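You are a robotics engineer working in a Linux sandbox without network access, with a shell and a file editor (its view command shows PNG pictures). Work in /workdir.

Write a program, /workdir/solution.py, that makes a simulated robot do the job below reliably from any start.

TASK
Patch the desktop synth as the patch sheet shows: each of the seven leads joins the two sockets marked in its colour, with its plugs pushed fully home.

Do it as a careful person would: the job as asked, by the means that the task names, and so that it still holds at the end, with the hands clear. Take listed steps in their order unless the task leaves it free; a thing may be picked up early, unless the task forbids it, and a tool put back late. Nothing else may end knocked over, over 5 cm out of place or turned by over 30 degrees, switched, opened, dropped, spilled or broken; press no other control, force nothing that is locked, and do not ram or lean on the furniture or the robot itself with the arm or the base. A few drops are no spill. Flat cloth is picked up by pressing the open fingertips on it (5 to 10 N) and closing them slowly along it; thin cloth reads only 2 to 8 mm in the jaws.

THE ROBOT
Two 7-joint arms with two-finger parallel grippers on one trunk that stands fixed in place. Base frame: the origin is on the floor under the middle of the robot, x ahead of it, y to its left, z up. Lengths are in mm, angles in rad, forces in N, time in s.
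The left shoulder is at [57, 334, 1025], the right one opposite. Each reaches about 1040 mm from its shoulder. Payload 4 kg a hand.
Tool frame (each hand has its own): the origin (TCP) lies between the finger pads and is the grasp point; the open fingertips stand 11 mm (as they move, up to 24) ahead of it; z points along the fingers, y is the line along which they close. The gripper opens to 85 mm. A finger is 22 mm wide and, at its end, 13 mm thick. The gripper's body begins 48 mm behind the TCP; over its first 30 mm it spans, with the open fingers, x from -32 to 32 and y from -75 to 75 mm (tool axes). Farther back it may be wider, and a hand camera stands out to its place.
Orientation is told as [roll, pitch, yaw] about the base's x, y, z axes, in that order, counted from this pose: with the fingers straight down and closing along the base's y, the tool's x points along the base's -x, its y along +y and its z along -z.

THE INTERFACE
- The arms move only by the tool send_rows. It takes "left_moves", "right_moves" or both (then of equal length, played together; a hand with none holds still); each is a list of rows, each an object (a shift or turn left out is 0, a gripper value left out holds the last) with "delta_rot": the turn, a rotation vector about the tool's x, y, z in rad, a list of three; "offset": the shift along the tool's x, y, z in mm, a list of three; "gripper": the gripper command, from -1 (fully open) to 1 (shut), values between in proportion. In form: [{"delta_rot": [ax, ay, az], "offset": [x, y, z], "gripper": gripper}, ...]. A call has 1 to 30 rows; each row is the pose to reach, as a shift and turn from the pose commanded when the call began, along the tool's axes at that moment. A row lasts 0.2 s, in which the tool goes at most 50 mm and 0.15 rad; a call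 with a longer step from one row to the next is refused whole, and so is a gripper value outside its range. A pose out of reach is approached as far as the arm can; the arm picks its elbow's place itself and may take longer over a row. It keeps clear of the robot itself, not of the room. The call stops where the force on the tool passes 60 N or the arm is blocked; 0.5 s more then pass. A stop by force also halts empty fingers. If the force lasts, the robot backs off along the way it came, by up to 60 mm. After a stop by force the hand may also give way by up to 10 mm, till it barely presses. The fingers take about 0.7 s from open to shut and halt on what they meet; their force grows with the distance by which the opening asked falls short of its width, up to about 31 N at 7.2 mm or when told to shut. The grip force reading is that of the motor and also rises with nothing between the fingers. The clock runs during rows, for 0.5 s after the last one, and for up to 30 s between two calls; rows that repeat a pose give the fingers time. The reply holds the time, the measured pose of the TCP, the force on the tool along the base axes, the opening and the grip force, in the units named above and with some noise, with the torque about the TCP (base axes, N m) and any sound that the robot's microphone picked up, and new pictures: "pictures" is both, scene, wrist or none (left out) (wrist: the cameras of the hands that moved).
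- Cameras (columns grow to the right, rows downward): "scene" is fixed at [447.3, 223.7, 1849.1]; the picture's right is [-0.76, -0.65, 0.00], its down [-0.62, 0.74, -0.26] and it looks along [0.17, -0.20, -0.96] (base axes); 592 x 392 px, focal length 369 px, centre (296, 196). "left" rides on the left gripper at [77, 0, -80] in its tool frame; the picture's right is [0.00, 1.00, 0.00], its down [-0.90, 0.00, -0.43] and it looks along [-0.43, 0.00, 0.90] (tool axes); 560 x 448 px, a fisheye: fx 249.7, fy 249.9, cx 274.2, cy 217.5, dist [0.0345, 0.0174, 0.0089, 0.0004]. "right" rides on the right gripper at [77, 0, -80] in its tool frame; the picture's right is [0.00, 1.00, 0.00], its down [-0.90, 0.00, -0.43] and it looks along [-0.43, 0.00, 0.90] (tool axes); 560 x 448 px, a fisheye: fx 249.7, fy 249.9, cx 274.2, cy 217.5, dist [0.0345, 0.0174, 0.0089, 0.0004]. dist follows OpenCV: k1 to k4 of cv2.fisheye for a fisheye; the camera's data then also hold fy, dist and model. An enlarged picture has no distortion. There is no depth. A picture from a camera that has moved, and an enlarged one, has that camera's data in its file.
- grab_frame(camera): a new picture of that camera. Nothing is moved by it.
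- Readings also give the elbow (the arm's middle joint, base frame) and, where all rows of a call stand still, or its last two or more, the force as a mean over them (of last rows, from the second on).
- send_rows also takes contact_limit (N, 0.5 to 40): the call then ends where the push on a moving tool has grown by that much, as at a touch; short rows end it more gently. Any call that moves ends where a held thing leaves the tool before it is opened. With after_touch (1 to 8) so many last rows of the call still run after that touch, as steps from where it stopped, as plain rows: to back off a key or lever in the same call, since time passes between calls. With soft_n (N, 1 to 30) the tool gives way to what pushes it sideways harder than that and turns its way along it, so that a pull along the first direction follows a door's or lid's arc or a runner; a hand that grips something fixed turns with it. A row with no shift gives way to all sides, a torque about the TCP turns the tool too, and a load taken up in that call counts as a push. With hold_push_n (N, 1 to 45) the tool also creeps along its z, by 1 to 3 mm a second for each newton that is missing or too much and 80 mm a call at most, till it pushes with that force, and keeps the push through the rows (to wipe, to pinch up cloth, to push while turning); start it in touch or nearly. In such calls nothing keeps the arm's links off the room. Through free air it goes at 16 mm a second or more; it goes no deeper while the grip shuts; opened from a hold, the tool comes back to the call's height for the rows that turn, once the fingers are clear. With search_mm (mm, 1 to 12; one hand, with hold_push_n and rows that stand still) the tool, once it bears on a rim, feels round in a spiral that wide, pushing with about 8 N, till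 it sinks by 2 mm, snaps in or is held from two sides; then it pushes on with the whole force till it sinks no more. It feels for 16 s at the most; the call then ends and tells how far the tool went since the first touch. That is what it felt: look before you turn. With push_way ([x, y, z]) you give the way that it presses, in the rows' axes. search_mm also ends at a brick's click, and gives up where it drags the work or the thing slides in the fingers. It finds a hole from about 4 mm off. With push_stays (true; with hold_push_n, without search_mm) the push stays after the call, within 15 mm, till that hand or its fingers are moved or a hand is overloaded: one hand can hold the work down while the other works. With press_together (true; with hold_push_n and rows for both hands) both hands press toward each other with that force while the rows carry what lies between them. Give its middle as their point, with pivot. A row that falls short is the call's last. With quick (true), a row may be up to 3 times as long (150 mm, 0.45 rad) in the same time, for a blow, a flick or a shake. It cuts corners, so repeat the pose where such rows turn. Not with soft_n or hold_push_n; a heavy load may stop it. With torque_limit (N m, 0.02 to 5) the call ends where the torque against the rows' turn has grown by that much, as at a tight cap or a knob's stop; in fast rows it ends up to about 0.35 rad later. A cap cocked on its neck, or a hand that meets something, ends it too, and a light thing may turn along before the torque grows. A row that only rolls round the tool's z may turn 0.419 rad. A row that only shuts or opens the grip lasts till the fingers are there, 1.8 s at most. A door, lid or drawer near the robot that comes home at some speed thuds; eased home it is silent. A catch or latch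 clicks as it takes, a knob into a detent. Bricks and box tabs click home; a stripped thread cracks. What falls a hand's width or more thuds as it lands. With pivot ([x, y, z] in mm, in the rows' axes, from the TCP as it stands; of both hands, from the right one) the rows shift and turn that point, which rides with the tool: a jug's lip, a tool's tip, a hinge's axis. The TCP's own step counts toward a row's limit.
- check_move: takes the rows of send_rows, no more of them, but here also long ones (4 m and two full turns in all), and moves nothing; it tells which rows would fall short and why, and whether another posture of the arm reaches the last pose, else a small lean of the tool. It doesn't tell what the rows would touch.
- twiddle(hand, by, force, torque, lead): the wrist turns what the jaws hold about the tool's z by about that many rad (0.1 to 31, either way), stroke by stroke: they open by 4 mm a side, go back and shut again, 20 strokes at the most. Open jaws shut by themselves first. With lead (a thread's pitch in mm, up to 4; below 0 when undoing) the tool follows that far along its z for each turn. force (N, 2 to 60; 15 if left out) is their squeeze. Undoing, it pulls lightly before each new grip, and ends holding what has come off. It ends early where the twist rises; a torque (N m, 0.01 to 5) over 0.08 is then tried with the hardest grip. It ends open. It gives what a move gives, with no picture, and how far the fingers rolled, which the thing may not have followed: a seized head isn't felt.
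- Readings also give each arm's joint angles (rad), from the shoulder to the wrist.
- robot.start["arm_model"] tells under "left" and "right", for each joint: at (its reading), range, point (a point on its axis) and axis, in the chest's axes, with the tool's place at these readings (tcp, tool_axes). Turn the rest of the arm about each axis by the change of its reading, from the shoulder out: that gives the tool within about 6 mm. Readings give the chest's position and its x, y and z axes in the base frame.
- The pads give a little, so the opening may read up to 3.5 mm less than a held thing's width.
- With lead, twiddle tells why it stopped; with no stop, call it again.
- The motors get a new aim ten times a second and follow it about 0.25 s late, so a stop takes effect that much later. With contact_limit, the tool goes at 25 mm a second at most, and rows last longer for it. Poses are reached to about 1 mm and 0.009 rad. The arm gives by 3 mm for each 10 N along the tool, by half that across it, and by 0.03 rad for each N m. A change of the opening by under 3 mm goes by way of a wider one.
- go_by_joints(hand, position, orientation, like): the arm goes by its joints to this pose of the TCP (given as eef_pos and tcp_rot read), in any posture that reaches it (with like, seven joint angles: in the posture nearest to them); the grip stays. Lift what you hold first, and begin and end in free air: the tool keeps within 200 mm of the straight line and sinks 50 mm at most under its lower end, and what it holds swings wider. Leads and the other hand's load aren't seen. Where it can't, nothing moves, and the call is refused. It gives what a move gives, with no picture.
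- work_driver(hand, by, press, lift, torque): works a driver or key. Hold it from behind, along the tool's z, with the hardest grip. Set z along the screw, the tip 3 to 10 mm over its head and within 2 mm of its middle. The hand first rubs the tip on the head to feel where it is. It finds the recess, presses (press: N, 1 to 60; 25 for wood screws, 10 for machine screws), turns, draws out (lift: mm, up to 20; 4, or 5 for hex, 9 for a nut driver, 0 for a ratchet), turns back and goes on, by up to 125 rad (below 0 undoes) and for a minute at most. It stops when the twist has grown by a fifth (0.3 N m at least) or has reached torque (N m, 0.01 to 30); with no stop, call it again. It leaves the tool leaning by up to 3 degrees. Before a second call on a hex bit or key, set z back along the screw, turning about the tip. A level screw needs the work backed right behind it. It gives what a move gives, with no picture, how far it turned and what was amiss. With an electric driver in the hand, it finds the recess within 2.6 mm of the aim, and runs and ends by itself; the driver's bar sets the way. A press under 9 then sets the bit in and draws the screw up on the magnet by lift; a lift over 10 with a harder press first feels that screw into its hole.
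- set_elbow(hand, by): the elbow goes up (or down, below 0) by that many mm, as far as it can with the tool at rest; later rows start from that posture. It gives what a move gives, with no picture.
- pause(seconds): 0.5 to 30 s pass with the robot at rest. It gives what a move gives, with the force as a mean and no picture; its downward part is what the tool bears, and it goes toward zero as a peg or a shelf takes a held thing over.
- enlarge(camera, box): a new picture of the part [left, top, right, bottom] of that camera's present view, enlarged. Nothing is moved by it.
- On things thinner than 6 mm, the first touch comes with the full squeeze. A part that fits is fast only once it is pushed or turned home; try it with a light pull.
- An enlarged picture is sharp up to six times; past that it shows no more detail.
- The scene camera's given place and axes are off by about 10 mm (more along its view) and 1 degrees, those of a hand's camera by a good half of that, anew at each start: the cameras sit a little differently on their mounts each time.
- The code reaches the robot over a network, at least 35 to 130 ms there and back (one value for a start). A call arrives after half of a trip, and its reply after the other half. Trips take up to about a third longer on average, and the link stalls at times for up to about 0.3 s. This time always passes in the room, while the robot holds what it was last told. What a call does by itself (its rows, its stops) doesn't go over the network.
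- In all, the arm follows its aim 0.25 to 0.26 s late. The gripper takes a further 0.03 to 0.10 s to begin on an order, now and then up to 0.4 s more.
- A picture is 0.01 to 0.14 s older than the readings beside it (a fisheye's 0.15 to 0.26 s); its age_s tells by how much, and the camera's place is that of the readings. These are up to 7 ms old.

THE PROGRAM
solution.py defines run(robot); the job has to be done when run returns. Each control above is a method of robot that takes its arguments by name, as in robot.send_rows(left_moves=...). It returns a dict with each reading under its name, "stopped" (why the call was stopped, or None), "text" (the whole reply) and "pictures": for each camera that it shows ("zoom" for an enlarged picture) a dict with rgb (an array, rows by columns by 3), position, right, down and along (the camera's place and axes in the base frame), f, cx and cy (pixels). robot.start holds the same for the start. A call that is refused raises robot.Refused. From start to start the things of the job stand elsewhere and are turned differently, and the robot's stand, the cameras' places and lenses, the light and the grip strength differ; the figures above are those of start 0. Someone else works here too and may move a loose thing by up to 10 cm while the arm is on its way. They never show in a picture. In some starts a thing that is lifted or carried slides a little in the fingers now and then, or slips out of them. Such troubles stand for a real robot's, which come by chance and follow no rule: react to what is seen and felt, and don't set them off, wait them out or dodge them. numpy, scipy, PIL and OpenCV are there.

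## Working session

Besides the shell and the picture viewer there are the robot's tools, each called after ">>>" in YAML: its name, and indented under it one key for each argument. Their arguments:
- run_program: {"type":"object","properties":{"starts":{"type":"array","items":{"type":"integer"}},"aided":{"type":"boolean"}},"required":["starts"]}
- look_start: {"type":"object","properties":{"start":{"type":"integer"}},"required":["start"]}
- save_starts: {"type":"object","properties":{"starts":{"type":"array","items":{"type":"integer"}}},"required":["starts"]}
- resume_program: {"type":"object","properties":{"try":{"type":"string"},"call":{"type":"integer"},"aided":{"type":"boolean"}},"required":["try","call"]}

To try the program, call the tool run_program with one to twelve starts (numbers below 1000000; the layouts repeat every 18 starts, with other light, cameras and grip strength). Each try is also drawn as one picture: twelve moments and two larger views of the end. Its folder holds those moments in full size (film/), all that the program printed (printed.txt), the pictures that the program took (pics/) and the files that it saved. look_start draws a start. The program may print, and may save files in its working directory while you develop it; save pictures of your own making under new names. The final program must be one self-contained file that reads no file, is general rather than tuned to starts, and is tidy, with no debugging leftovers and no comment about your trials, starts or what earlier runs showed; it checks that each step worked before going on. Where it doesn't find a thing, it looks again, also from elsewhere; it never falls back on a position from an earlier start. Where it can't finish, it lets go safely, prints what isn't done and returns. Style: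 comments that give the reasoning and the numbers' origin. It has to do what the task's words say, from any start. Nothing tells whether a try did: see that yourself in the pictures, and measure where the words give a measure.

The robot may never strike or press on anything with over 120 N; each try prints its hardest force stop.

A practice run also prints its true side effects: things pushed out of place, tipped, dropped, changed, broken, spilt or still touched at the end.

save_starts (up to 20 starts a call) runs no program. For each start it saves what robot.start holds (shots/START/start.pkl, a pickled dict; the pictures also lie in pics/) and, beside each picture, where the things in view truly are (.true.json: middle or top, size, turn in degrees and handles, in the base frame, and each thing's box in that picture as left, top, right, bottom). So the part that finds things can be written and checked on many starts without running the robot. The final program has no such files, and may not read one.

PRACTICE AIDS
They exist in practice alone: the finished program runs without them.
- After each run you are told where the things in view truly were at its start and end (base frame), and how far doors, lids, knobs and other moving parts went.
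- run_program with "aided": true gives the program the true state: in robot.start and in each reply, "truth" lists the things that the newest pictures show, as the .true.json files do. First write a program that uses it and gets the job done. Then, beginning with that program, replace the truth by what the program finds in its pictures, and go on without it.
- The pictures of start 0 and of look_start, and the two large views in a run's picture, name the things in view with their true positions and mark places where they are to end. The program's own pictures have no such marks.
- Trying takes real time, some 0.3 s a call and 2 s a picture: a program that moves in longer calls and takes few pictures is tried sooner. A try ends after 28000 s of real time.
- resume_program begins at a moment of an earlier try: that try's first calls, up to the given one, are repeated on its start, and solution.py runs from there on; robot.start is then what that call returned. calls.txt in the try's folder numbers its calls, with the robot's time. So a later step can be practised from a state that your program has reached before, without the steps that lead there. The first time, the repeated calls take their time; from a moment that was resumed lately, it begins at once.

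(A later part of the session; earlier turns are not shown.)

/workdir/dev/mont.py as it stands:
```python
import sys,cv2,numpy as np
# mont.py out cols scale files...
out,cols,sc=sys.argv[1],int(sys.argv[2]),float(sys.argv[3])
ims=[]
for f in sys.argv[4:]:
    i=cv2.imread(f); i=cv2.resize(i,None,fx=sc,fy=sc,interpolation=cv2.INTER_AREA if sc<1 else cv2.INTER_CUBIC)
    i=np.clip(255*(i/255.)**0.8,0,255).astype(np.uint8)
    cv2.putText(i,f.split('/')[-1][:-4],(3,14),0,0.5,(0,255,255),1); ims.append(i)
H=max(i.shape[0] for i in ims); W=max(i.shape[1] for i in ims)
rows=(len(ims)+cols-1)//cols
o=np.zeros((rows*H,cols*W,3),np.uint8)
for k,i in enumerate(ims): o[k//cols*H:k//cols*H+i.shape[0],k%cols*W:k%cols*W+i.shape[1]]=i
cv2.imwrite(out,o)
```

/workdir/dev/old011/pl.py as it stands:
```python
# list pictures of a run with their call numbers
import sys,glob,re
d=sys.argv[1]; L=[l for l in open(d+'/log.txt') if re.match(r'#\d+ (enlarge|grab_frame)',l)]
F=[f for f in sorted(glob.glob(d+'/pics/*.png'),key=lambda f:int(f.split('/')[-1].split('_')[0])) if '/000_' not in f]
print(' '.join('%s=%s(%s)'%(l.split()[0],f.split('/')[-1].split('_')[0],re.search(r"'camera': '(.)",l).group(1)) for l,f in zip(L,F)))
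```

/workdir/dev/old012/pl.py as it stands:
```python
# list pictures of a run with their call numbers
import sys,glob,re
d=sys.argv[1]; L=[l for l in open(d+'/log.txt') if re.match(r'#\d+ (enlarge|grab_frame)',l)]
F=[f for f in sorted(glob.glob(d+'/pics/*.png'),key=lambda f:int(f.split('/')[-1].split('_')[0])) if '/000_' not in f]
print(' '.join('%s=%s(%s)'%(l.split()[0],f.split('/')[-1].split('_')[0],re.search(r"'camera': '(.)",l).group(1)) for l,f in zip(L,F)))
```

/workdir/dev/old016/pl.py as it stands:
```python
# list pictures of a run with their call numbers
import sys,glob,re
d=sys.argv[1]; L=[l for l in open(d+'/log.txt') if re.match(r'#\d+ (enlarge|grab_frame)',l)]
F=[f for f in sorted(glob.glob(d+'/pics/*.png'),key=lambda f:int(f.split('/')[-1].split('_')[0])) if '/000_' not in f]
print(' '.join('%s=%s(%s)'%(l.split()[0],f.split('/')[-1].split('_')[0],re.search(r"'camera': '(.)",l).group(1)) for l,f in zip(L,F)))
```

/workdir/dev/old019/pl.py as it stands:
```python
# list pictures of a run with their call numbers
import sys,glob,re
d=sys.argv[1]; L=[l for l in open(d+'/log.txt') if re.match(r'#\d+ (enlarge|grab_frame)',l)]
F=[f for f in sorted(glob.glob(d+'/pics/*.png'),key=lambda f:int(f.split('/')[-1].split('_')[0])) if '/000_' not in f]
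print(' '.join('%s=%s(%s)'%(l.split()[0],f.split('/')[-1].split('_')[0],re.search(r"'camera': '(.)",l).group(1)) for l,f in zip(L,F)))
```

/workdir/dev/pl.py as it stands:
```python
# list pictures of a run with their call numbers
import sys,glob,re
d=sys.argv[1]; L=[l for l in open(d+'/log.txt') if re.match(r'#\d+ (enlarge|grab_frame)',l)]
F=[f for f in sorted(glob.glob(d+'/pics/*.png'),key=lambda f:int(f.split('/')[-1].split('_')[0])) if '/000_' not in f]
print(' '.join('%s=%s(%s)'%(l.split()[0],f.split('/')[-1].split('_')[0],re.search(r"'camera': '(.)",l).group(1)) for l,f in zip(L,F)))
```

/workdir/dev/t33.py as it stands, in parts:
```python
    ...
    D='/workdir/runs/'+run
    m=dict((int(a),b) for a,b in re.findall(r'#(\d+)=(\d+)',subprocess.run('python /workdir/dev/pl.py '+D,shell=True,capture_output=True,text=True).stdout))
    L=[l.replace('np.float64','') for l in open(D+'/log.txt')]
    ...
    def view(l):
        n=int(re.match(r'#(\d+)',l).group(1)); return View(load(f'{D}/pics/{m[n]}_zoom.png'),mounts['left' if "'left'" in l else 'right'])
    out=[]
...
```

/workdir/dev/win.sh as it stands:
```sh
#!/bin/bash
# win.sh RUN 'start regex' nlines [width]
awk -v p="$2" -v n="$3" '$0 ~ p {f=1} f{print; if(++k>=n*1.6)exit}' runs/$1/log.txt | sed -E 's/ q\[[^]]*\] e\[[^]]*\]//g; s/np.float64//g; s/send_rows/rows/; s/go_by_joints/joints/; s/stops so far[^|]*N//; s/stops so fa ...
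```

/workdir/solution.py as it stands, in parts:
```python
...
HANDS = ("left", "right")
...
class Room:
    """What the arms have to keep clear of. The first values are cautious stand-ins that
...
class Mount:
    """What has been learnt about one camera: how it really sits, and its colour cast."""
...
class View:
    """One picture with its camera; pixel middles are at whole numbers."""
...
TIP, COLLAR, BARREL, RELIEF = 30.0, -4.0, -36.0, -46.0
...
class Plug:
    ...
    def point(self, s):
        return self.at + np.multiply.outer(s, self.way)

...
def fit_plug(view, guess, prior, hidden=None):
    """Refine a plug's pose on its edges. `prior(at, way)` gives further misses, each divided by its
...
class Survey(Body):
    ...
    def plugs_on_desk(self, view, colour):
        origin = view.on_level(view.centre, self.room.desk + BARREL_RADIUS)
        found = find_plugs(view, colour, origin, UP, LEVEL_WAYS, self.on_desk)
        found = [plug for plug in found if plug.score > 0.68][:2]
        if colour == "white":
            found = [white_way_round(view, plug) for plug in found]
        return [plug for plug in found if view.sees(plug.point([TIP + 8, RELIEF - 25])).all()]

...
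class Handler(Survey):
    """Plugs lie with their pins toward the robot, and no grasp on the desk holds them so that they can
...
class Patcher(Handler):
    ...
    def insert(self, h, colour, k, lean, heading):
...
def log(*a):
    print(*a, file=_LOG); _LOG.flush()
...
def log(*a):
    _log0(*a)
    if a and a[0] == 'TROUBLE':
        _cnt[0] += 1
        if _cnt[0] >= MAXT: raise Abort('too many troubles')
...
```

```bash
cd /workdir; dev/win.sh 020_start211 'LEAD green' 150 150 | grep -v -E "cand" | head -110
```

```text
LEAD green {'left': 10, 'right': 3} t 274
#156 rows  | r [620, -191, 961] F[0.9, -0.9, 0.2] w85
#157 joints  | r [659, -178, 1001] F[-0.1, 0.3, -0.9] w85
  synth check right 0.69 14 [0.584, 0.4, 0.0, 0.001] 0.8
#159 joints  | r [594, -278, 962] F[0.7, 0.4, -0.1] w85
#161 rows  | r [594, -279, 962] F[-0.4, -0.8, 0.1] w40
#162 joints  | r [590, -303, 885] F[-0.4, 0.1, 0.1] w40
  landing 29 [5.1, -3.4, 18] [5.1, -3.4, 18] 0.86
#164 rows  | r [590, -303, 885] F[0.4, -0.3, -0.7] w28
#165 rows  | r [593, -302, 787] F[0.1, -0.1, 0.5] w28
#166 rows L8 | r [593, -300, 764] F[0.3, 0.2, 0.4] w28
#167 rows  | r [593, -300, 764] F[0.3, -0.1, -0.9] w13
#168 rows L5 | r [591, -304, 886] F[0.6, -0.5, -0.3] w13
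#169 rows  | r [607, -339, 1090] F[0.0, -0.8, -0.4] w14
#170 rows  | r [583, -83, 1159] F[-0.5, 0.4, -0.7] w14
#171 rows  | l [480, 195, 1059] F[0.6, 0.5, -0.3] w85
#172 joints  | l [675, 118, 1112] F[0.0, -0.3, 0.1] w85
  hanging left [632, -21, 940] [-0.333, 0.141, -0.932] 0.95 1.45 
  hanging left [632, -21, 940] [-0.33, 0.133, -0.934] 0.97 1.47 
#177 rows  | l [578, 50, 1036] F[-1.0, 0.2, 0.4] w56
  hanging left [632, -22, 941] [-0.399, 0.382, -0.833] 0.89 1.39 
  stereo 1.8
#179 rows  | l [629, -18, 955] F[0.3, 0.2, -0.1] w56
  hanging left [633, -23, 941] [-0.387, 0.365, -0.847] 0.95 1.45 
  moved [-2.7, -0.2, 0.4] bow -12
#181 rows  | l [630, -19, 956] F[0.5, 0.0, 0.4] w13
#182 rows L6 | l [643, -34, 939] F[-0.9, 0.4, 0.7] w13
#183 rows  | l [643, -34, 939] F[-0.5, 0.2, 0.2] w56
#184 rows  | l [604, 17, 967] F[0.3, 0.2, -0.3] w56
TROUBLE green the green plug hung too far askew to be held well t 324
#186 rows  | l [604, 16, 967] F[0.1, 0.9, 0.2] w85
#187 joints  | l [674, 118, 1202] F[0.0, -0.4, 0.2] w85
  hanging left [631, -15, 945] [-0.301, 0.132, -0.944] 0.79 1.29 
  hanging left [631, -21, 939] [-0.329, 0.225, -0.917] 0.91 1.41 
#192 rows  | l [601, 63, 1035] F[-0.5, -0.5, 0.8] w56
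  hanging left [630, -24, 937] [-0.373, 0.387, -0.843] 1.0 1.5 
  stereo 23
#194 rows  | l [601, 63, 1036] F[-0.5, -0.3, -0.2] w56
#195 rows  | l [584, 103, 1090] F[-0.6, 0.3, -0.3] w56
TROUBLE green two pictures of the dangling green plug disagree t 343
#197 rows  | l [584, 103, 1090] F[0.3, 0.2, -1.4] w85
#198 joints  | l [649, 137, 1128] F[1.5, 0.2, 0.9] w85
  hanging left [631, -19, 941] [-0.32, 0.191, -0.928] 0.85 1.35 
  hanging left [631, -21, 940] [-0.354, 0.322, -0.878] 0.98 1.48 
#203 rows  | l [561, 36, 1034] F[0.2, 1.0, 0.0] w56
  hanging left [634, -27, 934] [-0.378, 0.388, -0.84] 0.84 1.34 
  hanging left [634, -27, 935] [-0.377, 0.388, -0.841] 0.84 1.34 
  stereo -3.6
#207 rows  | l [627, -23, 951] F[-0.6, 0.8, 0.3] w56
  hanging left [634, -26, 936] [-0.379, 0.389, -0.84] 0.79 1.29 
  moved [-0.008, 0.287, 0.098] bow -12
#209 rows  | l [628, -23, 952] F[0.5, -0.1, -0.5] w14
#210 rows L6 | l [641, -35, 939] F[0.0, 1.4, 0.3] w14
#211 rows  | l [642, -36, 939] F[-0.5, -0.2, 0.1] w56
#212 rows  | l [591, 4.4, 966] F[0.6, 0.1, 1.5] w56
TROUBLE green the green plug hung too far askew to be held well t 371
#214 rows  | l [592, 4.2, 966] F[-1.1, 0.1, -0.4] w85
#215 joints  | l [674, 136, 1228] F[0.8, -0.2, -0.3] w85
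#218 joints  | l [650, 118, 1057] F[0.5, -0.6, 0.7] w85
  hanging left [627, -11, 942] [-0.165, -0.211, -0.964] 0.8 1.25 
  hanging left [629, -17, 939] [-0.202, -0.167, -0.965] 0.8 1.3 
#223 rows  | l [575, 56, 1036] F[0.4, -0.3, 0.1] w56
  hanging left [631, -25, 936] [-0.369, 0.399, -0.84] 1.0 1.5 
  hanging left [631, -25, 936] [-0.369, 0.4, -0.839] 0.95 1.45 
  stereo -1.4
#227 rows  | l [627, -18, 950] F[-0.2, 0.8, -0.5] w56
  hanging left [631, -25, 936] [-0.368, 0.397, -0.841] 0.95 1.45 
  moved [-1.083, -0.124, -0.25] bow -12
#229 rows  | l [627, -18, 950] F[-0.6, -0.1, 0.2] w14
#230 rows L6 | l [640, -37, 935] F[-0.4, 0.3, 0.1] w14
#231 rows  | l [640, -36, 935] F[-0.8, -0.2, -0.4] w56
#232 rows  | l [602, 14, 962] F[0.1, 0.9, 0.9] w56
TROUBLE green the green plug hung too far askew to be held well t 406
#234 rows  | l [602, 14, 962] F[0.2, 0.9, -0.3] w84
#235 joints  | l [650, 118, 1058] F[-0.6, -0.3, -0.2] w84
  hanging left [640, -17, 945] [-0.275, 0.269, -0.923] 0.77 1.2 
  hanging left [628, -17, 938] [-0.197, -0.163, -0.967] 0.81 1.31 
  hanging left [628, -15, 939] [-0.188, -0.176, -0.966] 0.74 1.24 
#242 rows  | l [597, 69, 1034] F[-0.2, 0.2, -0.1] w56
  hanging left [629, -25, 936] [-0.351, 0.391, -0.851] 1.0 1.5 
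  hanging left [630, -24, 936] [-0.349, 0.387, -0.854] 1.0 1.5 
  stereo 1.6
#246 rows  | l [628, -20, 949] F[-0.5, -0.9, -0.3] w56
  hanging left [630, -23, 936] [-0.35, 0.39, -0.852] 0.95 1.45 
  hanging left [630, -24, 937] [-0.349, 0.388, -0.853] 0.95 1.45 
  moved [-3.7, 0.1, 1.2] bow -12
#250 rows  | l [628, -20, 949] F[-0.8, 0.4, -0.1] w14
#251 rows L6 | l [635, -37, 940] F[-1.1, -0.2, 0.1] w14
#252 rows  | l [636, -37, 940] F[-0.8, -0.5, 0.7] w56
#253 rows  | l [614, 21, 971] F[-0.3, 0.1, -0.5] w56
TROUBLE green the green plug hung too far askew to be held well t 436
#255 rows  | l [615, 22, 972] F[1.3, -0.4, 0.5] w84
#256 joints  | l [649, 136, 1198] F[0.5, -0.2, -0.3] w84
```

```bash
cd /workdir; dev/win.sh 020_start211 'TROUBLE green the green plug hung too far askew to be held well t 534' 100 150 | grep -v -E "cand" | head -75; grep -B45 "TROUBLE red" runs/020_start211/log.txt | sed -E 's/ q\[[^]]*\] e\[[^]]*\]//g; s/np.float64//g' | grep -E "in hand|rings|entered|pushed|TROUBLE|standing" | cut -c1-200
```

```text
TROUBLE green the green plug hung too far askew to be held well t 534
#323 joints  | l [480, 195, 1060] F[0.5, -0.2, 0.1] w56
#324 rows  | r [584, -87, 1160] F[0.0, 0.0, -0.6] w13
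#325 rows  | r [611, -504, 1089] F[0.0, 0.3, -0.5] w13
#326 rows  | r [753, -505, 840] F[0.4, -0.1, -0.9] w13
#327 rows L4 | r [753, -504, 769] F[0.9, -0.1, 2.5] w13
#328 rows  | r [753, -504, 768] F[-0.2, -0.1, -1.2] w40
#329 rows L6 | r [747, -524, 885] F[-0.3, -1.1, -0.3] w40
LEAD white {'left': 2, 'right': 12} t 560
#330 rows  | r [747, -524, 886] F[0.1, 0.3, 0.3] w85
#331 joints  | r [658, -178, 1001] F[-1.0, -0.9, 0.7] w85
  synth check right 0.66 14 [1.378, 1.133, 0.0, 0.001] 1.9
#333 joints  | r [739, -457, 962] F[-0.3, 0.3, -0.2] w85
#335 rows  | r [740, -457, 961] F[0.3, -0.3, 0.5] w39
#336 joints  | r [739, -473, 885] F[1.1, 0.4, 0.1] w39
  landing 22 [4.9, 0.7, 18] [4.9, 0.7, 18] 3.32
#338 rows  | r [739, -473, 885] F[0.0, -0.2, 0.1] w21
#339 rows  | r [737, -476, 785] F[0.1, 0.3, 0.3] w21
#340 rows L8 | r [739, -476, 767] F[-2.3, 0.4, 4.5] w21
#341 rows  | r [739, -478, 767] F[0.0, -1.8, 4.1] w14
#342 rows L5 | r [737, -472, 885] F[-0.8, 0.3, -0.4] w14
#343 rows  | r [611, -504, 1087] F[-0.2, 0.0, 0.7] w14
#344 rows  | r [584, -86, 1159] F[-0.3, -0.4, 0.1] w14
#345 rows  | l [480, 195, 1060] F[0.8, 0.0, -0.4] w84
#346 joints  | l [675, 118, 1113] F[-0.4, -0.5, -0.2] w84
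  hanging left [670, 38, 871] [0.19, -0.528, -0.828] 0.74 0.84 
  hanging left [676, 19, 839] [0.196, -0.555, -0.808] 0.63 0.62 
  hanging left [670, 39, 872] [0.189, -0.531, -0.826] 0.78 0.86 
  hanging left [671, 35, 867] [0.186, -0.531, -0.827] 0.73 0.8 
TROUBLE white the dangling white plug does not keep still t 636
#360 joints  | l [675, 118, 1203] F[0.7, -0.1, 1.1] w84
#363 joints  | l [649, 136, 1128] F[-0.3, 0.2, 0.4] w84
  rings [[-0.907, 0.748], [-0.939, 0.851], [-0.967, 1.079]] [0.937, 0.844, 0.625, 0.682, 0.0]
  in hand right [14.5, 0.0, 36.2] 38 -> [([0.383, -0.042, -0.409], 0.55), ([-1.3, 2.1, -0.1], 0.36)] 
  entered -1 0 [1.0, -1.6, 28.3] [-2.1, -1.2, 0.8]
  entered -4 0 [-3.5, -2.3, 29.5] [0.7, 0.1, 1.2]
  entered 2.5 0 [0.9, 2.9, 29.5] [-0.2, -0.2, 1.0]
  entered -7 0 [-5.4, -2.8, 29.7] [-1.0, 0.1, 1.4]
  entered 5.5 0 [3.9, 1.8, 29.3] [-0.3, 0.3, 1.3]
  entered -1 3 [-3.2, 1.6, 29.6] [-0.7, 0.1, 0.7]
  entered -1 -3 [1.2, -3.2, 27.7] [-0.5, -0.9, -0.1]
  entered -10 0 [-8.4, -6.1, 29.7] [0.1, -1.0, 0.3]
  entered 8.5 0 [6.9, 4.6, 29.7] [0.3, 0.1, 1.3]
TROUBLE red the red plug did not go into its socket t 1190.7
```

View /workdir/runs/020_start211/film.png

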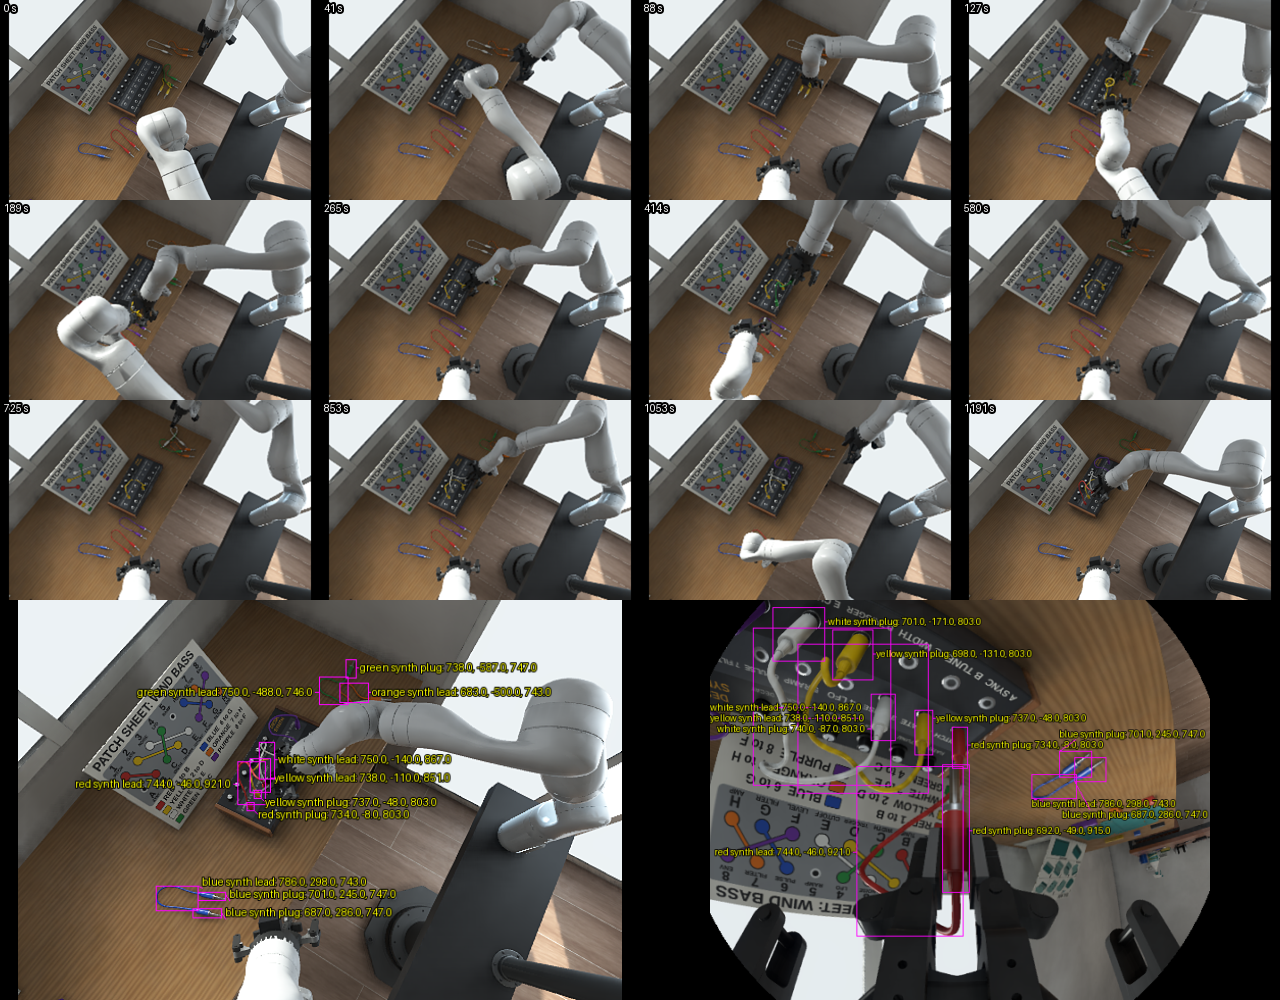

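```bash
cd /workdir; pic() { python dev/pl.py runs/$1 | tr ' ' '\n' | grep -E "^#$2=" | sed -E 's/.*=([0-9]+).*/\1/'; }; grep -n -B3 "in hand" runs/020_start211/log.txt | tail -5 | cut -c1-120; grep -E "enlarge|in hand|entered|TROUBLE|hanging|stereo|moved" runs/020_start206/log.txt | sed 's/np.float64//g' | sed -n '/#6[0-9] /,/did not go/p' | cut -c1-150; python dev/pl.py runs/020_start211 | tr ' ' '\n' | awk -F'[#=]' '$2>334 && $2<385 || $2>600' | tr '\n' ' '
```

```text
--
1224-#616 send_rows t=1150.4 {'contact_limit': 5} | r [682.2, -58.7, 940.9] F[-0.2, -0.1, -1.1] w14.1 q[0.57, 0.64, 0.42
1225-#617 enlarge t= {'camera': 'right', 'box': [161, 0, 370, 359]}
1226-  rings [[-0.907, 0.748], [-0.939, 0.851], [-0.967, 1.079]] [0.937, 0.844, 0.625, 0.682, 0.0]
1227:  in hand right [14.5, 0.0, 36.2] 38 -> [([0.383, -0.042, -0.409], 0.55), ([-1.3, 2.1, -0.1], 0.36)] 
#61 enlarge t= {'camera': 'right', 'box': [189, 102, 335, 375]}
  hanging right [606.4, 14.4, 939.3] [0.048, 0.096, -0.994] 0.78 1.28 
#63 enlarge t= {'camera': 'right', 'box': [193, 112, 332, 370]}
  hanging right [605.6, 12.3, 938.7] [0.042, 0.082, -0.996] 0.77 1.27 
  moved [4.5, -0.6, -0.8] bow 5
#70 enlarge t= {'camera': 'left', 'box': [48, 14, 230, 234]}
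  hanging left [578.9, -24.9, 956.0] [0.024, 0.087, -0.996] 0.98 1.46 
#72 enlarge t= {'camera': 'left', 'box': [76, 70, 183, 220]}
  hanging left [574.7, -24.8, 954.9] [0.005, 0.093, -0.996] 0.98 1.48 
#74 enlarge t= {'camera': 'left', 'box': [72, 67, 179, 219]}
  hanging left [574.7, -24.8, 954.9] [0.006, 0.098, -0.995] 0.98 1.48 
#76 enlarge t= {'camera': 'left', 'box': [221, 115, 312, 280]}
  hanging left [574.4, -24.1, 955.8] [0.006, 0.11, -0.994] 0.98 1.48 
  stereo 0.7
#78 enlarge t= {'camera': 'left', 'box': [178, 114, 343, 422]}
  hanging left [582.9, -29.2, 956.9] [0.014, 0.125, -0.992] 0.89 1.39 
#80 enlarge t= {'camera': 'left', 'box': [190, 125, 349, 423]}
  hanging left [579.2, -20.8, 954.2] [0.014, 0.15, -0.989] 1.0 1.48 
#82 enlarge t= {'camera': 'left', 'box': [188, 106, 359, 420]}
  hanging left [578.0, -26.9, 956.1] [0.002, 0.113, -0.994] 0.89 1.37 
  moved [1.8, 1.3, 0.6] bow -5
#86 enlarge t= {'camera': 'right', 'box': [168, 4, 360, 329]}
  in hand right [15.6, 0.0, 40.2] 40 -> [([-0.263, -0.0, 0.091], 0.6), ([1.6, -4.6, -0.2], 0.83)] 
TROUBLE yellow the yellow plug has slid in the right jaws t 179.0
#94 enlarge t= {'camera': 'right', 'box': [293, 0, 485, 232]}
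  hanging right [579.9, 21.4, 955.2] [-0.473, 0.133, -0.871] 0.64 1.09 
#96 enlarge t= {'camera': 'right', 'box': [340, 32, 424, 144]}
  hanging right [580.6, 21.6, 954.2] [-0.503, 0.153, -0.851] 0.79 1.23 
#98 enlarge t= {'camera': 'right', 'box': [339, 33, 425, 144]}
  hanging right [579.1, 20.0, 954.0] [-0.432, 0.252, -0.866] 0.65 1.15 
#100 enlarge t= {'camera': 'right', 'box': [217, 124, 330, 258]}
  hanging right [580.5, 20.3, 955.9] [-0.484, 0.181, -0.856] 0.73 1.22 
  stereo -11.1
#102 enlarge t= {'camera': 'right', 'box': [173, 105, 341, 384]}
  hanging right [577.6, 14.0, 959.3] [-0.326, 0.38, -0.866] 0.99 1.49 
  moved [0.8, 0.3, -1.9] bow 0
#107 enlarge t= {'camera': 'right', 'box': [166, 0, 360, 335]}
  in hand right [16.3, 0.0, 36.0] 38 -> [([0.251, -0.06, -0.153], 0.34), ([3.3, -4.2, -0.6], 0.55)] 
  entered -1 0 [-2.3, -1.2, 26.5] [-0.4, -1.2, 0.8]
  entered -4 0 [-3.2, -3.0, 26.3] [-1.0, -0.2, 0.7]
  entered 2.5 0 [2.8, -0.2, 26.3] [-0.6, -0.2, 0.9]
  entered -7 0 [-4.8, -3.9, 26.6] [-0.7, 0.3, 0.8]
  entered 5.5 0 [4.0, 3.0, 26.5] [-0.2, 0.7, 0.9]
  entered -1 3 [-3.7, 2.0, 26.8] [0.1, -1.6, 1.4]
  entered -1 -3 [1.1, -3.3, 26.5] [-0.4, -0.2, 1.0]
  entered -10 0 [-6.9, -7.0, 24.3] [-0.8, -0.9, 0.3]
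  entered 8.5 0 [6.1, 6.0, 26.7] [-0.9, -1.2, 0.9]
#139 enlarge t= {'camera': 'right', 'box': [0, 0, 454, 242]}
TROUBLE yellow the yellow plug did not go into its socket t 268.3
#337=383(r) #348=394(l) #350=397(l) #352=399(l) #354=401(l) #356=403(l) #358=405(l) #362=409(l) #365=413(l) #368=416(l) #371=419(l) #374=422(l) #377=425(l) #617=675(r) #649=708(r) #650=709(s) 
```

```bash
cd /workdir; python dev/pl.py runs/020_start206 | tr ' ' '\n' | awk -F'[#=]' '$2==63||$2==86||$2==102||$2==107' | tr '\n' ' ' > /tmp/l; cat /tmp/l; A=runs/020_start211/pics; B=runs/020_start206/pics; F=$(sed -E 's/#[0-9]+=([0-9]+)\(.\)/runs\/020_start206\/pics\/\1_zoom.png/g' /tmp/l); python dev/mont.py v/a.png 4 0.6 $A/383_zoom.png $A/394_zoom.png $A/409_zoom.png $A/675_zoom.png $F
```

```text
#63=081(r) #86=108(r) #102=126(r) #107=132(r) 
```

View /workdir/v/a.png

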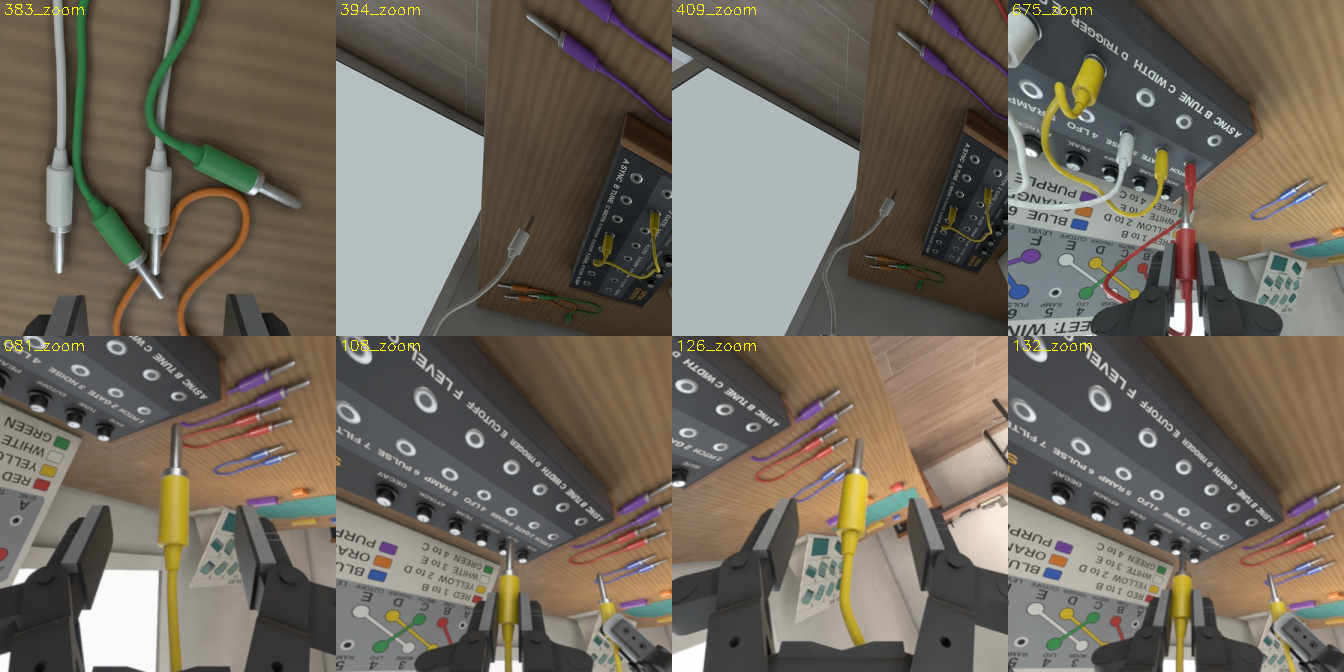

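```bash
cd /workdir; cat > dev/t34.py <<'E'
"""white plug: edge fit both ways round, far look and close-up"""
import sys,json,os,re,ast,subprocess,time,glob; sys.path.insert(0,'/workdir'); os.chdir('/tmp')
import solution as S
from solution import *
from PIL import Image
S.log=lambda *a:0
def load(f):
    d=json.load(open(f[:-4]+'.json')); d['rgb']=np.array(Image.open(f).convert('RGB')); return d
def both(v,p):
    z=p.at[2]; out=[]
    for q in (p,Plug(p.point(BARREL),-p.way),Plug(p.point(BARREL+COLLAR),-p.way)):
        out.append(round(float(fit_plug(v,q,lambda at,way:np.r_[(at[2]-z)/1,way[2]/0.02]).score),2))
    return out
for run in sys.argv[1:]:
    D='/workdir/runs/'+run
    m=dict((int(a),b) for a,b in re.findall(r'#(\d+)=(\d+)',subprocess.run('python /workdir/dev/pl.py '+D,shell=True,capture_output=True,text=True).stdout))
    L=[l.replace('np.float64','') for l in open(D+'/log.txt')]
    mo=ast.literal_eval([l for l in L if l.startswith('mounts')][0][7:]); mounts={}
    for h,(e,c) in zip(HANDS,mo): mounts[h]=Mount(); mounts[h].error=np.array(e); mounts[h].cast=np.array(c)
    b=Handler.__new__(Handler); b.room=Room(); b.room.walls[0]=-900; b.room.synth=np.array(ast.literal_eval(re.search(r'\[.*?\]',[l for l in L if l.startswith('synth')][0]).group(0))); b.room.desk=b.room.synth[2]-55
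    def view(l):
        n=int(re.match(r'#(\d+)',l).group(1)); return View(load(f'{D}/pics/{m[n]}_zoom.png'),mounts['left' if "'left'" in l else 'right'])
    for i,l in enumerate(L):
        if l.startswith('LEAD'): col=l.split()[1]
        if l.startswith('   grasp') and 'enlarge' in L[i-1] and col=='white':
            far=view(L[i-1]); close=view([x for x in L[i:i+30] if 'enlarge' in x][0])
            print(run[4:],'far',[(round(float(p.way[0]),1),both(far,p)) for p in b.plugs_on_desk(far,col)],'close',[(round(float(p.way[0]),1),both(close,p)) for p in b.plugs_on_desk(close,col)])
E
python dev/t34.py 020_start211 020_start219 020_start206 020_start198 020_start199 020_start200 & python dev/t34.py 020_start184 020_start203 020_start205 020_start207 020_start208 020_start209 > /tmp/o2.txt; wait; cat /tmp/o2.txt
```

```text
start211 far [(-1.0, [1.0, 0.64, 0.75]), (1.0, [0.61, 1.0, 1.0])] close [(-1.0, [1.0, 0.7, 0.68]), (1.0, [0.8, 0.95, 0.95])]
start211 far [(-1.0, [0.89, 0.77, 0.63]), (0.3, [0.84, 0.59, 0.63])] close [(-1.0, [0.95, 0.75, 0.76])]
start219 far [(-0.9, [1.0, 0.64, 0.72]), (-1.0, [0.89, 0.74, 0.66])] close [(-0.9, [0.95, 0.63, 0.58]), (-1.0, [0.93, 0.63, 0.62])]
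start206 far [(-1.0, [1.0, 0.74, 0.69]), (-1.0, [1.0, 0.76, 0.76])] close [(-1.0, [0.95, 0.59, 0.63])]
start198 far [(-1.0, [1.0, 0.65, 0.59]), (-1.0, [1.0, 0.68, 0.62])] close [(-1.0, [0.95, 0.64, 0.63]), (-1.0, [1.0, 0.65, 0.68])]
start199 far [(-1.0, [1.0, 0.64, 0.58]), (-1.0, [0.95, 0.75, 0.58])] close [(-1.0, [0.95, 0.63, 0.65]), (-1.0, [1.0, 0.64, 0.65])]
start200 far [(-1.0, [0.95, 0.66, 0.67]), (-1.0, [0.95, 0.69, 0.69])] close [(-1.0, [0.95, 0.65, 0.64]), (-1.0, [1.0, 0.64, 0.64])]
start184 far [(-1.0, [1.0, 0.65, 0.66]), (-1.0, [0.95, 0.75, 0.67])] close [(-1.0, [0.95, 0.63, 0.59]), (-1.0, [0.95, 0.64, 0.58])]
start203 far [(-1.0, [0.95, 0.69, 0.68]), (-1.0, [1.0, 0.66, 0.65])] close [(-1.0, [0.95, 0.64, 0.58]), (-1.0, [1.0, 0.64, 0.68])]
start205 far [(-1.0, [1.0, 0.74, 0.77]), (-1.0, [1.0, 0.8, 0.77])] close [(-1.0, [0.95, 0.65, 0.58]), (-1.0, [0.94, 0.65, 0.64])]
start207 far [(-0.9, [1.0, 0.66, 0.76]), (-0.9, [0.95, 0.71, 0.74])] close [(-0.9, [0.84, 0.7, 0.7]), (-0.9, [0.84, 0.64, 0.74])]
start208 far [(-1.0, [0.95, 0.65, 0.63]), (-1.0, [1.0, 0.63, 0.68])] close [(-1.0, [0.95, 0.66, 0.68]), (-1.0, [1.0, 0.65, 0.66])]
start209 far [(-1.0, [1.0, 0.71, 0.7]), (-1.0, [1.0, 0.68, 0.65])] close [(-1.0, [1.0, 0.65, 0.63]), (-1.0, [0.95, 0.64, 0.58])]
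```

```bash
cd /workdir; cat runs/020_*/log.txt | sed 's/np.float64//g' | grep "^  hanging" | awk '{print $NF}' | sort -n | awk '{a[NR]=$1} END{for(i=1;i<=30;i++)printf "%s ",a[i]; print "n",NR}'; for s in 199 200; do grep -B32 -m1 "^INSPECT" runs/020_start$s/log.txt | sed 's/np.float64//g' | grep -E "standing|synth check" | sed -E 's/standing ([a-z]+) [0-9.]+ \[[^]]*\]/\1/' | cut -c1-110; done; grep -E "synth check|SYNTH|LEAD|^synth|rings" runs/020_start207/log.txt | sed 's/np.float64//g' | cut -c1-130 | tail -22
```

```text
0.62 0.8 0.81 0.84 0.84 0.85 0.86 0.92 0.93 0.95 0.96 0.98 0.99 0.99 1.01 1.02 1.04 1.04 1.07 1.07 1.09 1.09 1.1 1.1 1.11 1.11 1.12 1.12 1.12 1.13 n 830
  synth check right 0.34 2 [1.186, 0.669, 0.0, -0.002] 1.6
  red [([0.0, -1.1, 2.5], 0.71), ([0.0, -1.1, 2.5], 0.71)] 
  yellow [([-0.495, -0.46, 1.265], 0.85), ([-0.3, -0.7, 2.9], 0.93)] 
  white [([-0.3, -0.6, 2.7], 0.76), ([0.6, 0.6, 20.8], 0.25)] 
  green [([-0.1, -0.1, 3.3], 0.72), ([-0.2, -0.3, 12.2], 0.64)] 
  blue [([0.0, 0.1, 3.3], 0.82), ([0.0, 0.1, 3.3], 0.82)] 
  orange [([-0.1, 0.2, 2.8], 0.93), ([-0.1, 0.2, 2.8], 0.93)] 
  purple [([0.151, 0.168, 0.197], 0.77), ([0.2, 0.1, 2.8], 0.75)] 
  red [([-0.2, -0.3, 3.1], 0.79), ([-0.2, -0.4, 3.0], 0.79)] 
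  green [([-0.2, -0.0, 3.8], 0.86), ([-0.2, -0.0, 3.8], 0.86)] 
  yellow [([0.1, -0.2, 3.3], 0.93), ([0.1, -0.2, 3.3], 0.93)] 
  white [([0.2, 0.1, 3.0], 0.93), ([0.2, 0.1, 3.0], 0.93)] 
  purple [([0.157, 0.051, 0.41], 0.71), ([0.156, 0.051, 0.409], 0.71)] 
  blue [([0.193, 0.112, 0.192], 0.56), ([0.2, -0.0, 2.9], 0.76)] 
  orange [([-0.03, 0.18, -1.009], 0.76), ([0.0, 0.1, 3.5], 0.8)] 
  white [([-0.1, 0.2, -2.0], 0.84), ([-0.224, 0.283, 0.877], 0.94)] 
  green [([-0.3, 0.8, -2.4], 0.51), ([-0.3, 0.8, -2.4], 0.51)] 
  blue [([-0.013, 0.428, 0.277], 0.52), ([-0.028, 0.442, 0.349], 0.57)] 
  red [([-0.281, 0.225, 0.635], 0.95), ([-0.281, 0.224, 0.638], 0.95)] 
  blue [([0.225, 0.21, -0.746], 0.82), ([-0.1, 0.2, -2.6], 0.66)] 
  synth check right 0.39 2 [-0.231, -0.707, 0.0, -0.001] 0.8
  red [([0.4, 0.4, -1.7], 0.91), ([0.4, 0.4, -1.8], 0.91)] 
  yellow [([0.099, 0.128, -0.836], 0.81), ([0.1, 0.127, -0.841], 0.81)] 
  white [([0.131, 0.164, -0.7], 0.92), ([0.131, 0.165, -0.681], 0.92)] 
  green [([-0.1, 0.12, -0.42], 0.64), ([-0.096, 0.11, -0.434], 0.64)] 
  blue [([-0.1, 0.0, -1.8], 0.57), ([-0.3, -0.1, 15.6], 0.62)] 
  orange [([-0.29, -0.133, -0.355], 0.84), ([-0.283, -0.162, -0.374], 0.84)] 
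  purple [([-0.2, 0.1, -2.5], 0.41), ([-0.3, 0.1, -2.4], 0.51)] 
  red [([-0.019, 0.191, -1.287], 0.74), ([-0.045, 0.198, -1.243], 0.81)] 
  green [([-0.085, -0.013, -1.11], 0.86), ([-0.085, -0.013, -1.11], 0.86)] 
  yellow [([-0.236, 0.044, -0.444], 0.82), ([-0.234, 0.041, -0.449], 0.82)] 
  white [([-0.181, 0.091, 0.023], 1.0), ([-0.174, 0.088, 0.011], 1.0)] 
  purple [([-0.3, 0.1, -2.8], 0.74), ([-0.341, 0.14, -0.19], 0.96)] 
  blue [([-0.6, 0.1, -2.1], 0.68), ([-0.6, 0.1, -2.4], 0.76)] 
  orange [([-0.6, -0.0, 2.5], 0.89), ([-0.6, -0.1, -4.0], 0.7)] 
  rings [[-0.407, -0.222], [-0.411, 0.105], [-0.474, 0.314], [-0.254, -1.036]] [0.621, 0.516, 0.931, 0.853, 0.648, 0.0]
LEAD blue {'left': 5, 'right': 14} t 577.2
  synth check right 0.49 10 [-3.8, -0.3, 0.0, 0.0] 4.1
SYNTH MOVED
  rings [[3.1, -0.2], [3.0, -0.2], [2.9, -0.2], [2.9, -0.2], [3.0, -0.2], [2.9, -0.2], [2.9, -0.2]] [0.822, 0.417, 0.736, 0.0]
  rings [[2.3, 0.6], [1.9, 1.1], [1.8, 1.3], [1.7, 0.8], [1.6, 0.9], [1.449, 1.126]] [0.987, 0.446, 0.0]
LEAD purple {'left': 13, 'right': 7} t 720.8
  synth check right 0.38 8 [2.5, 0.7, 0.0, -0.0] 2.8
  rings [[3.3, 0.1], [3.2, 0.0], [2.4, -0.4], [3.2, 0.1], [3.0, 0.1]] [0.65, 0.857, 0.886, 0.349, 0.51, 0.0]
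  rings [[1.442, -0.346], [1.332, 0.102], [1.5, -0.1]] [0.835, 0.954, 0.886, 0.0]
LEAD red {'left': 0, 'right': 9} t 866.0
  synth check right 0.34 6 [1.9, 1.2, 0.0, -0.0] 2.4
  rings [[5.1, 0.3]] [0.706, 0.83, 0.553, 0.752, 0.734, 0.0]
  synth check right 0.35 4 [5.0, 0.2, 0.0, -0.0] 5.5
SYNTH MOVED
  rings [[0.365, 0.139], [-0.28, -0.003], [-0.279, 0.069]] [0.995, 0.932, 0.772, 0.841, 0.748, 0.0]
  rings [[0.387, -0.837], [0.319, -0.99]] [0.744, 0.308, 0.964, 0.871, 0.0]
LEAD orange {'left': 6, 'right': 15} t 1040.8
  synth check right 0.32 4 [-2.1, 0.3, 0.0, 0.0] 2.3
  rings [[-1.7, -0.1], [-1.7, -0.6], [-1.8, -0.8]] [0.735, 0.329, 0.295, 0.545, 0.404, 0.0]
  rings [[-2.2, -0.1]] [0.302, 0.478, 0.84, 0.486, 0.082, 0.0]
  synth check right 0.31 2 [-2.5, 0.1, 0.0, 0.0] 2.8
```

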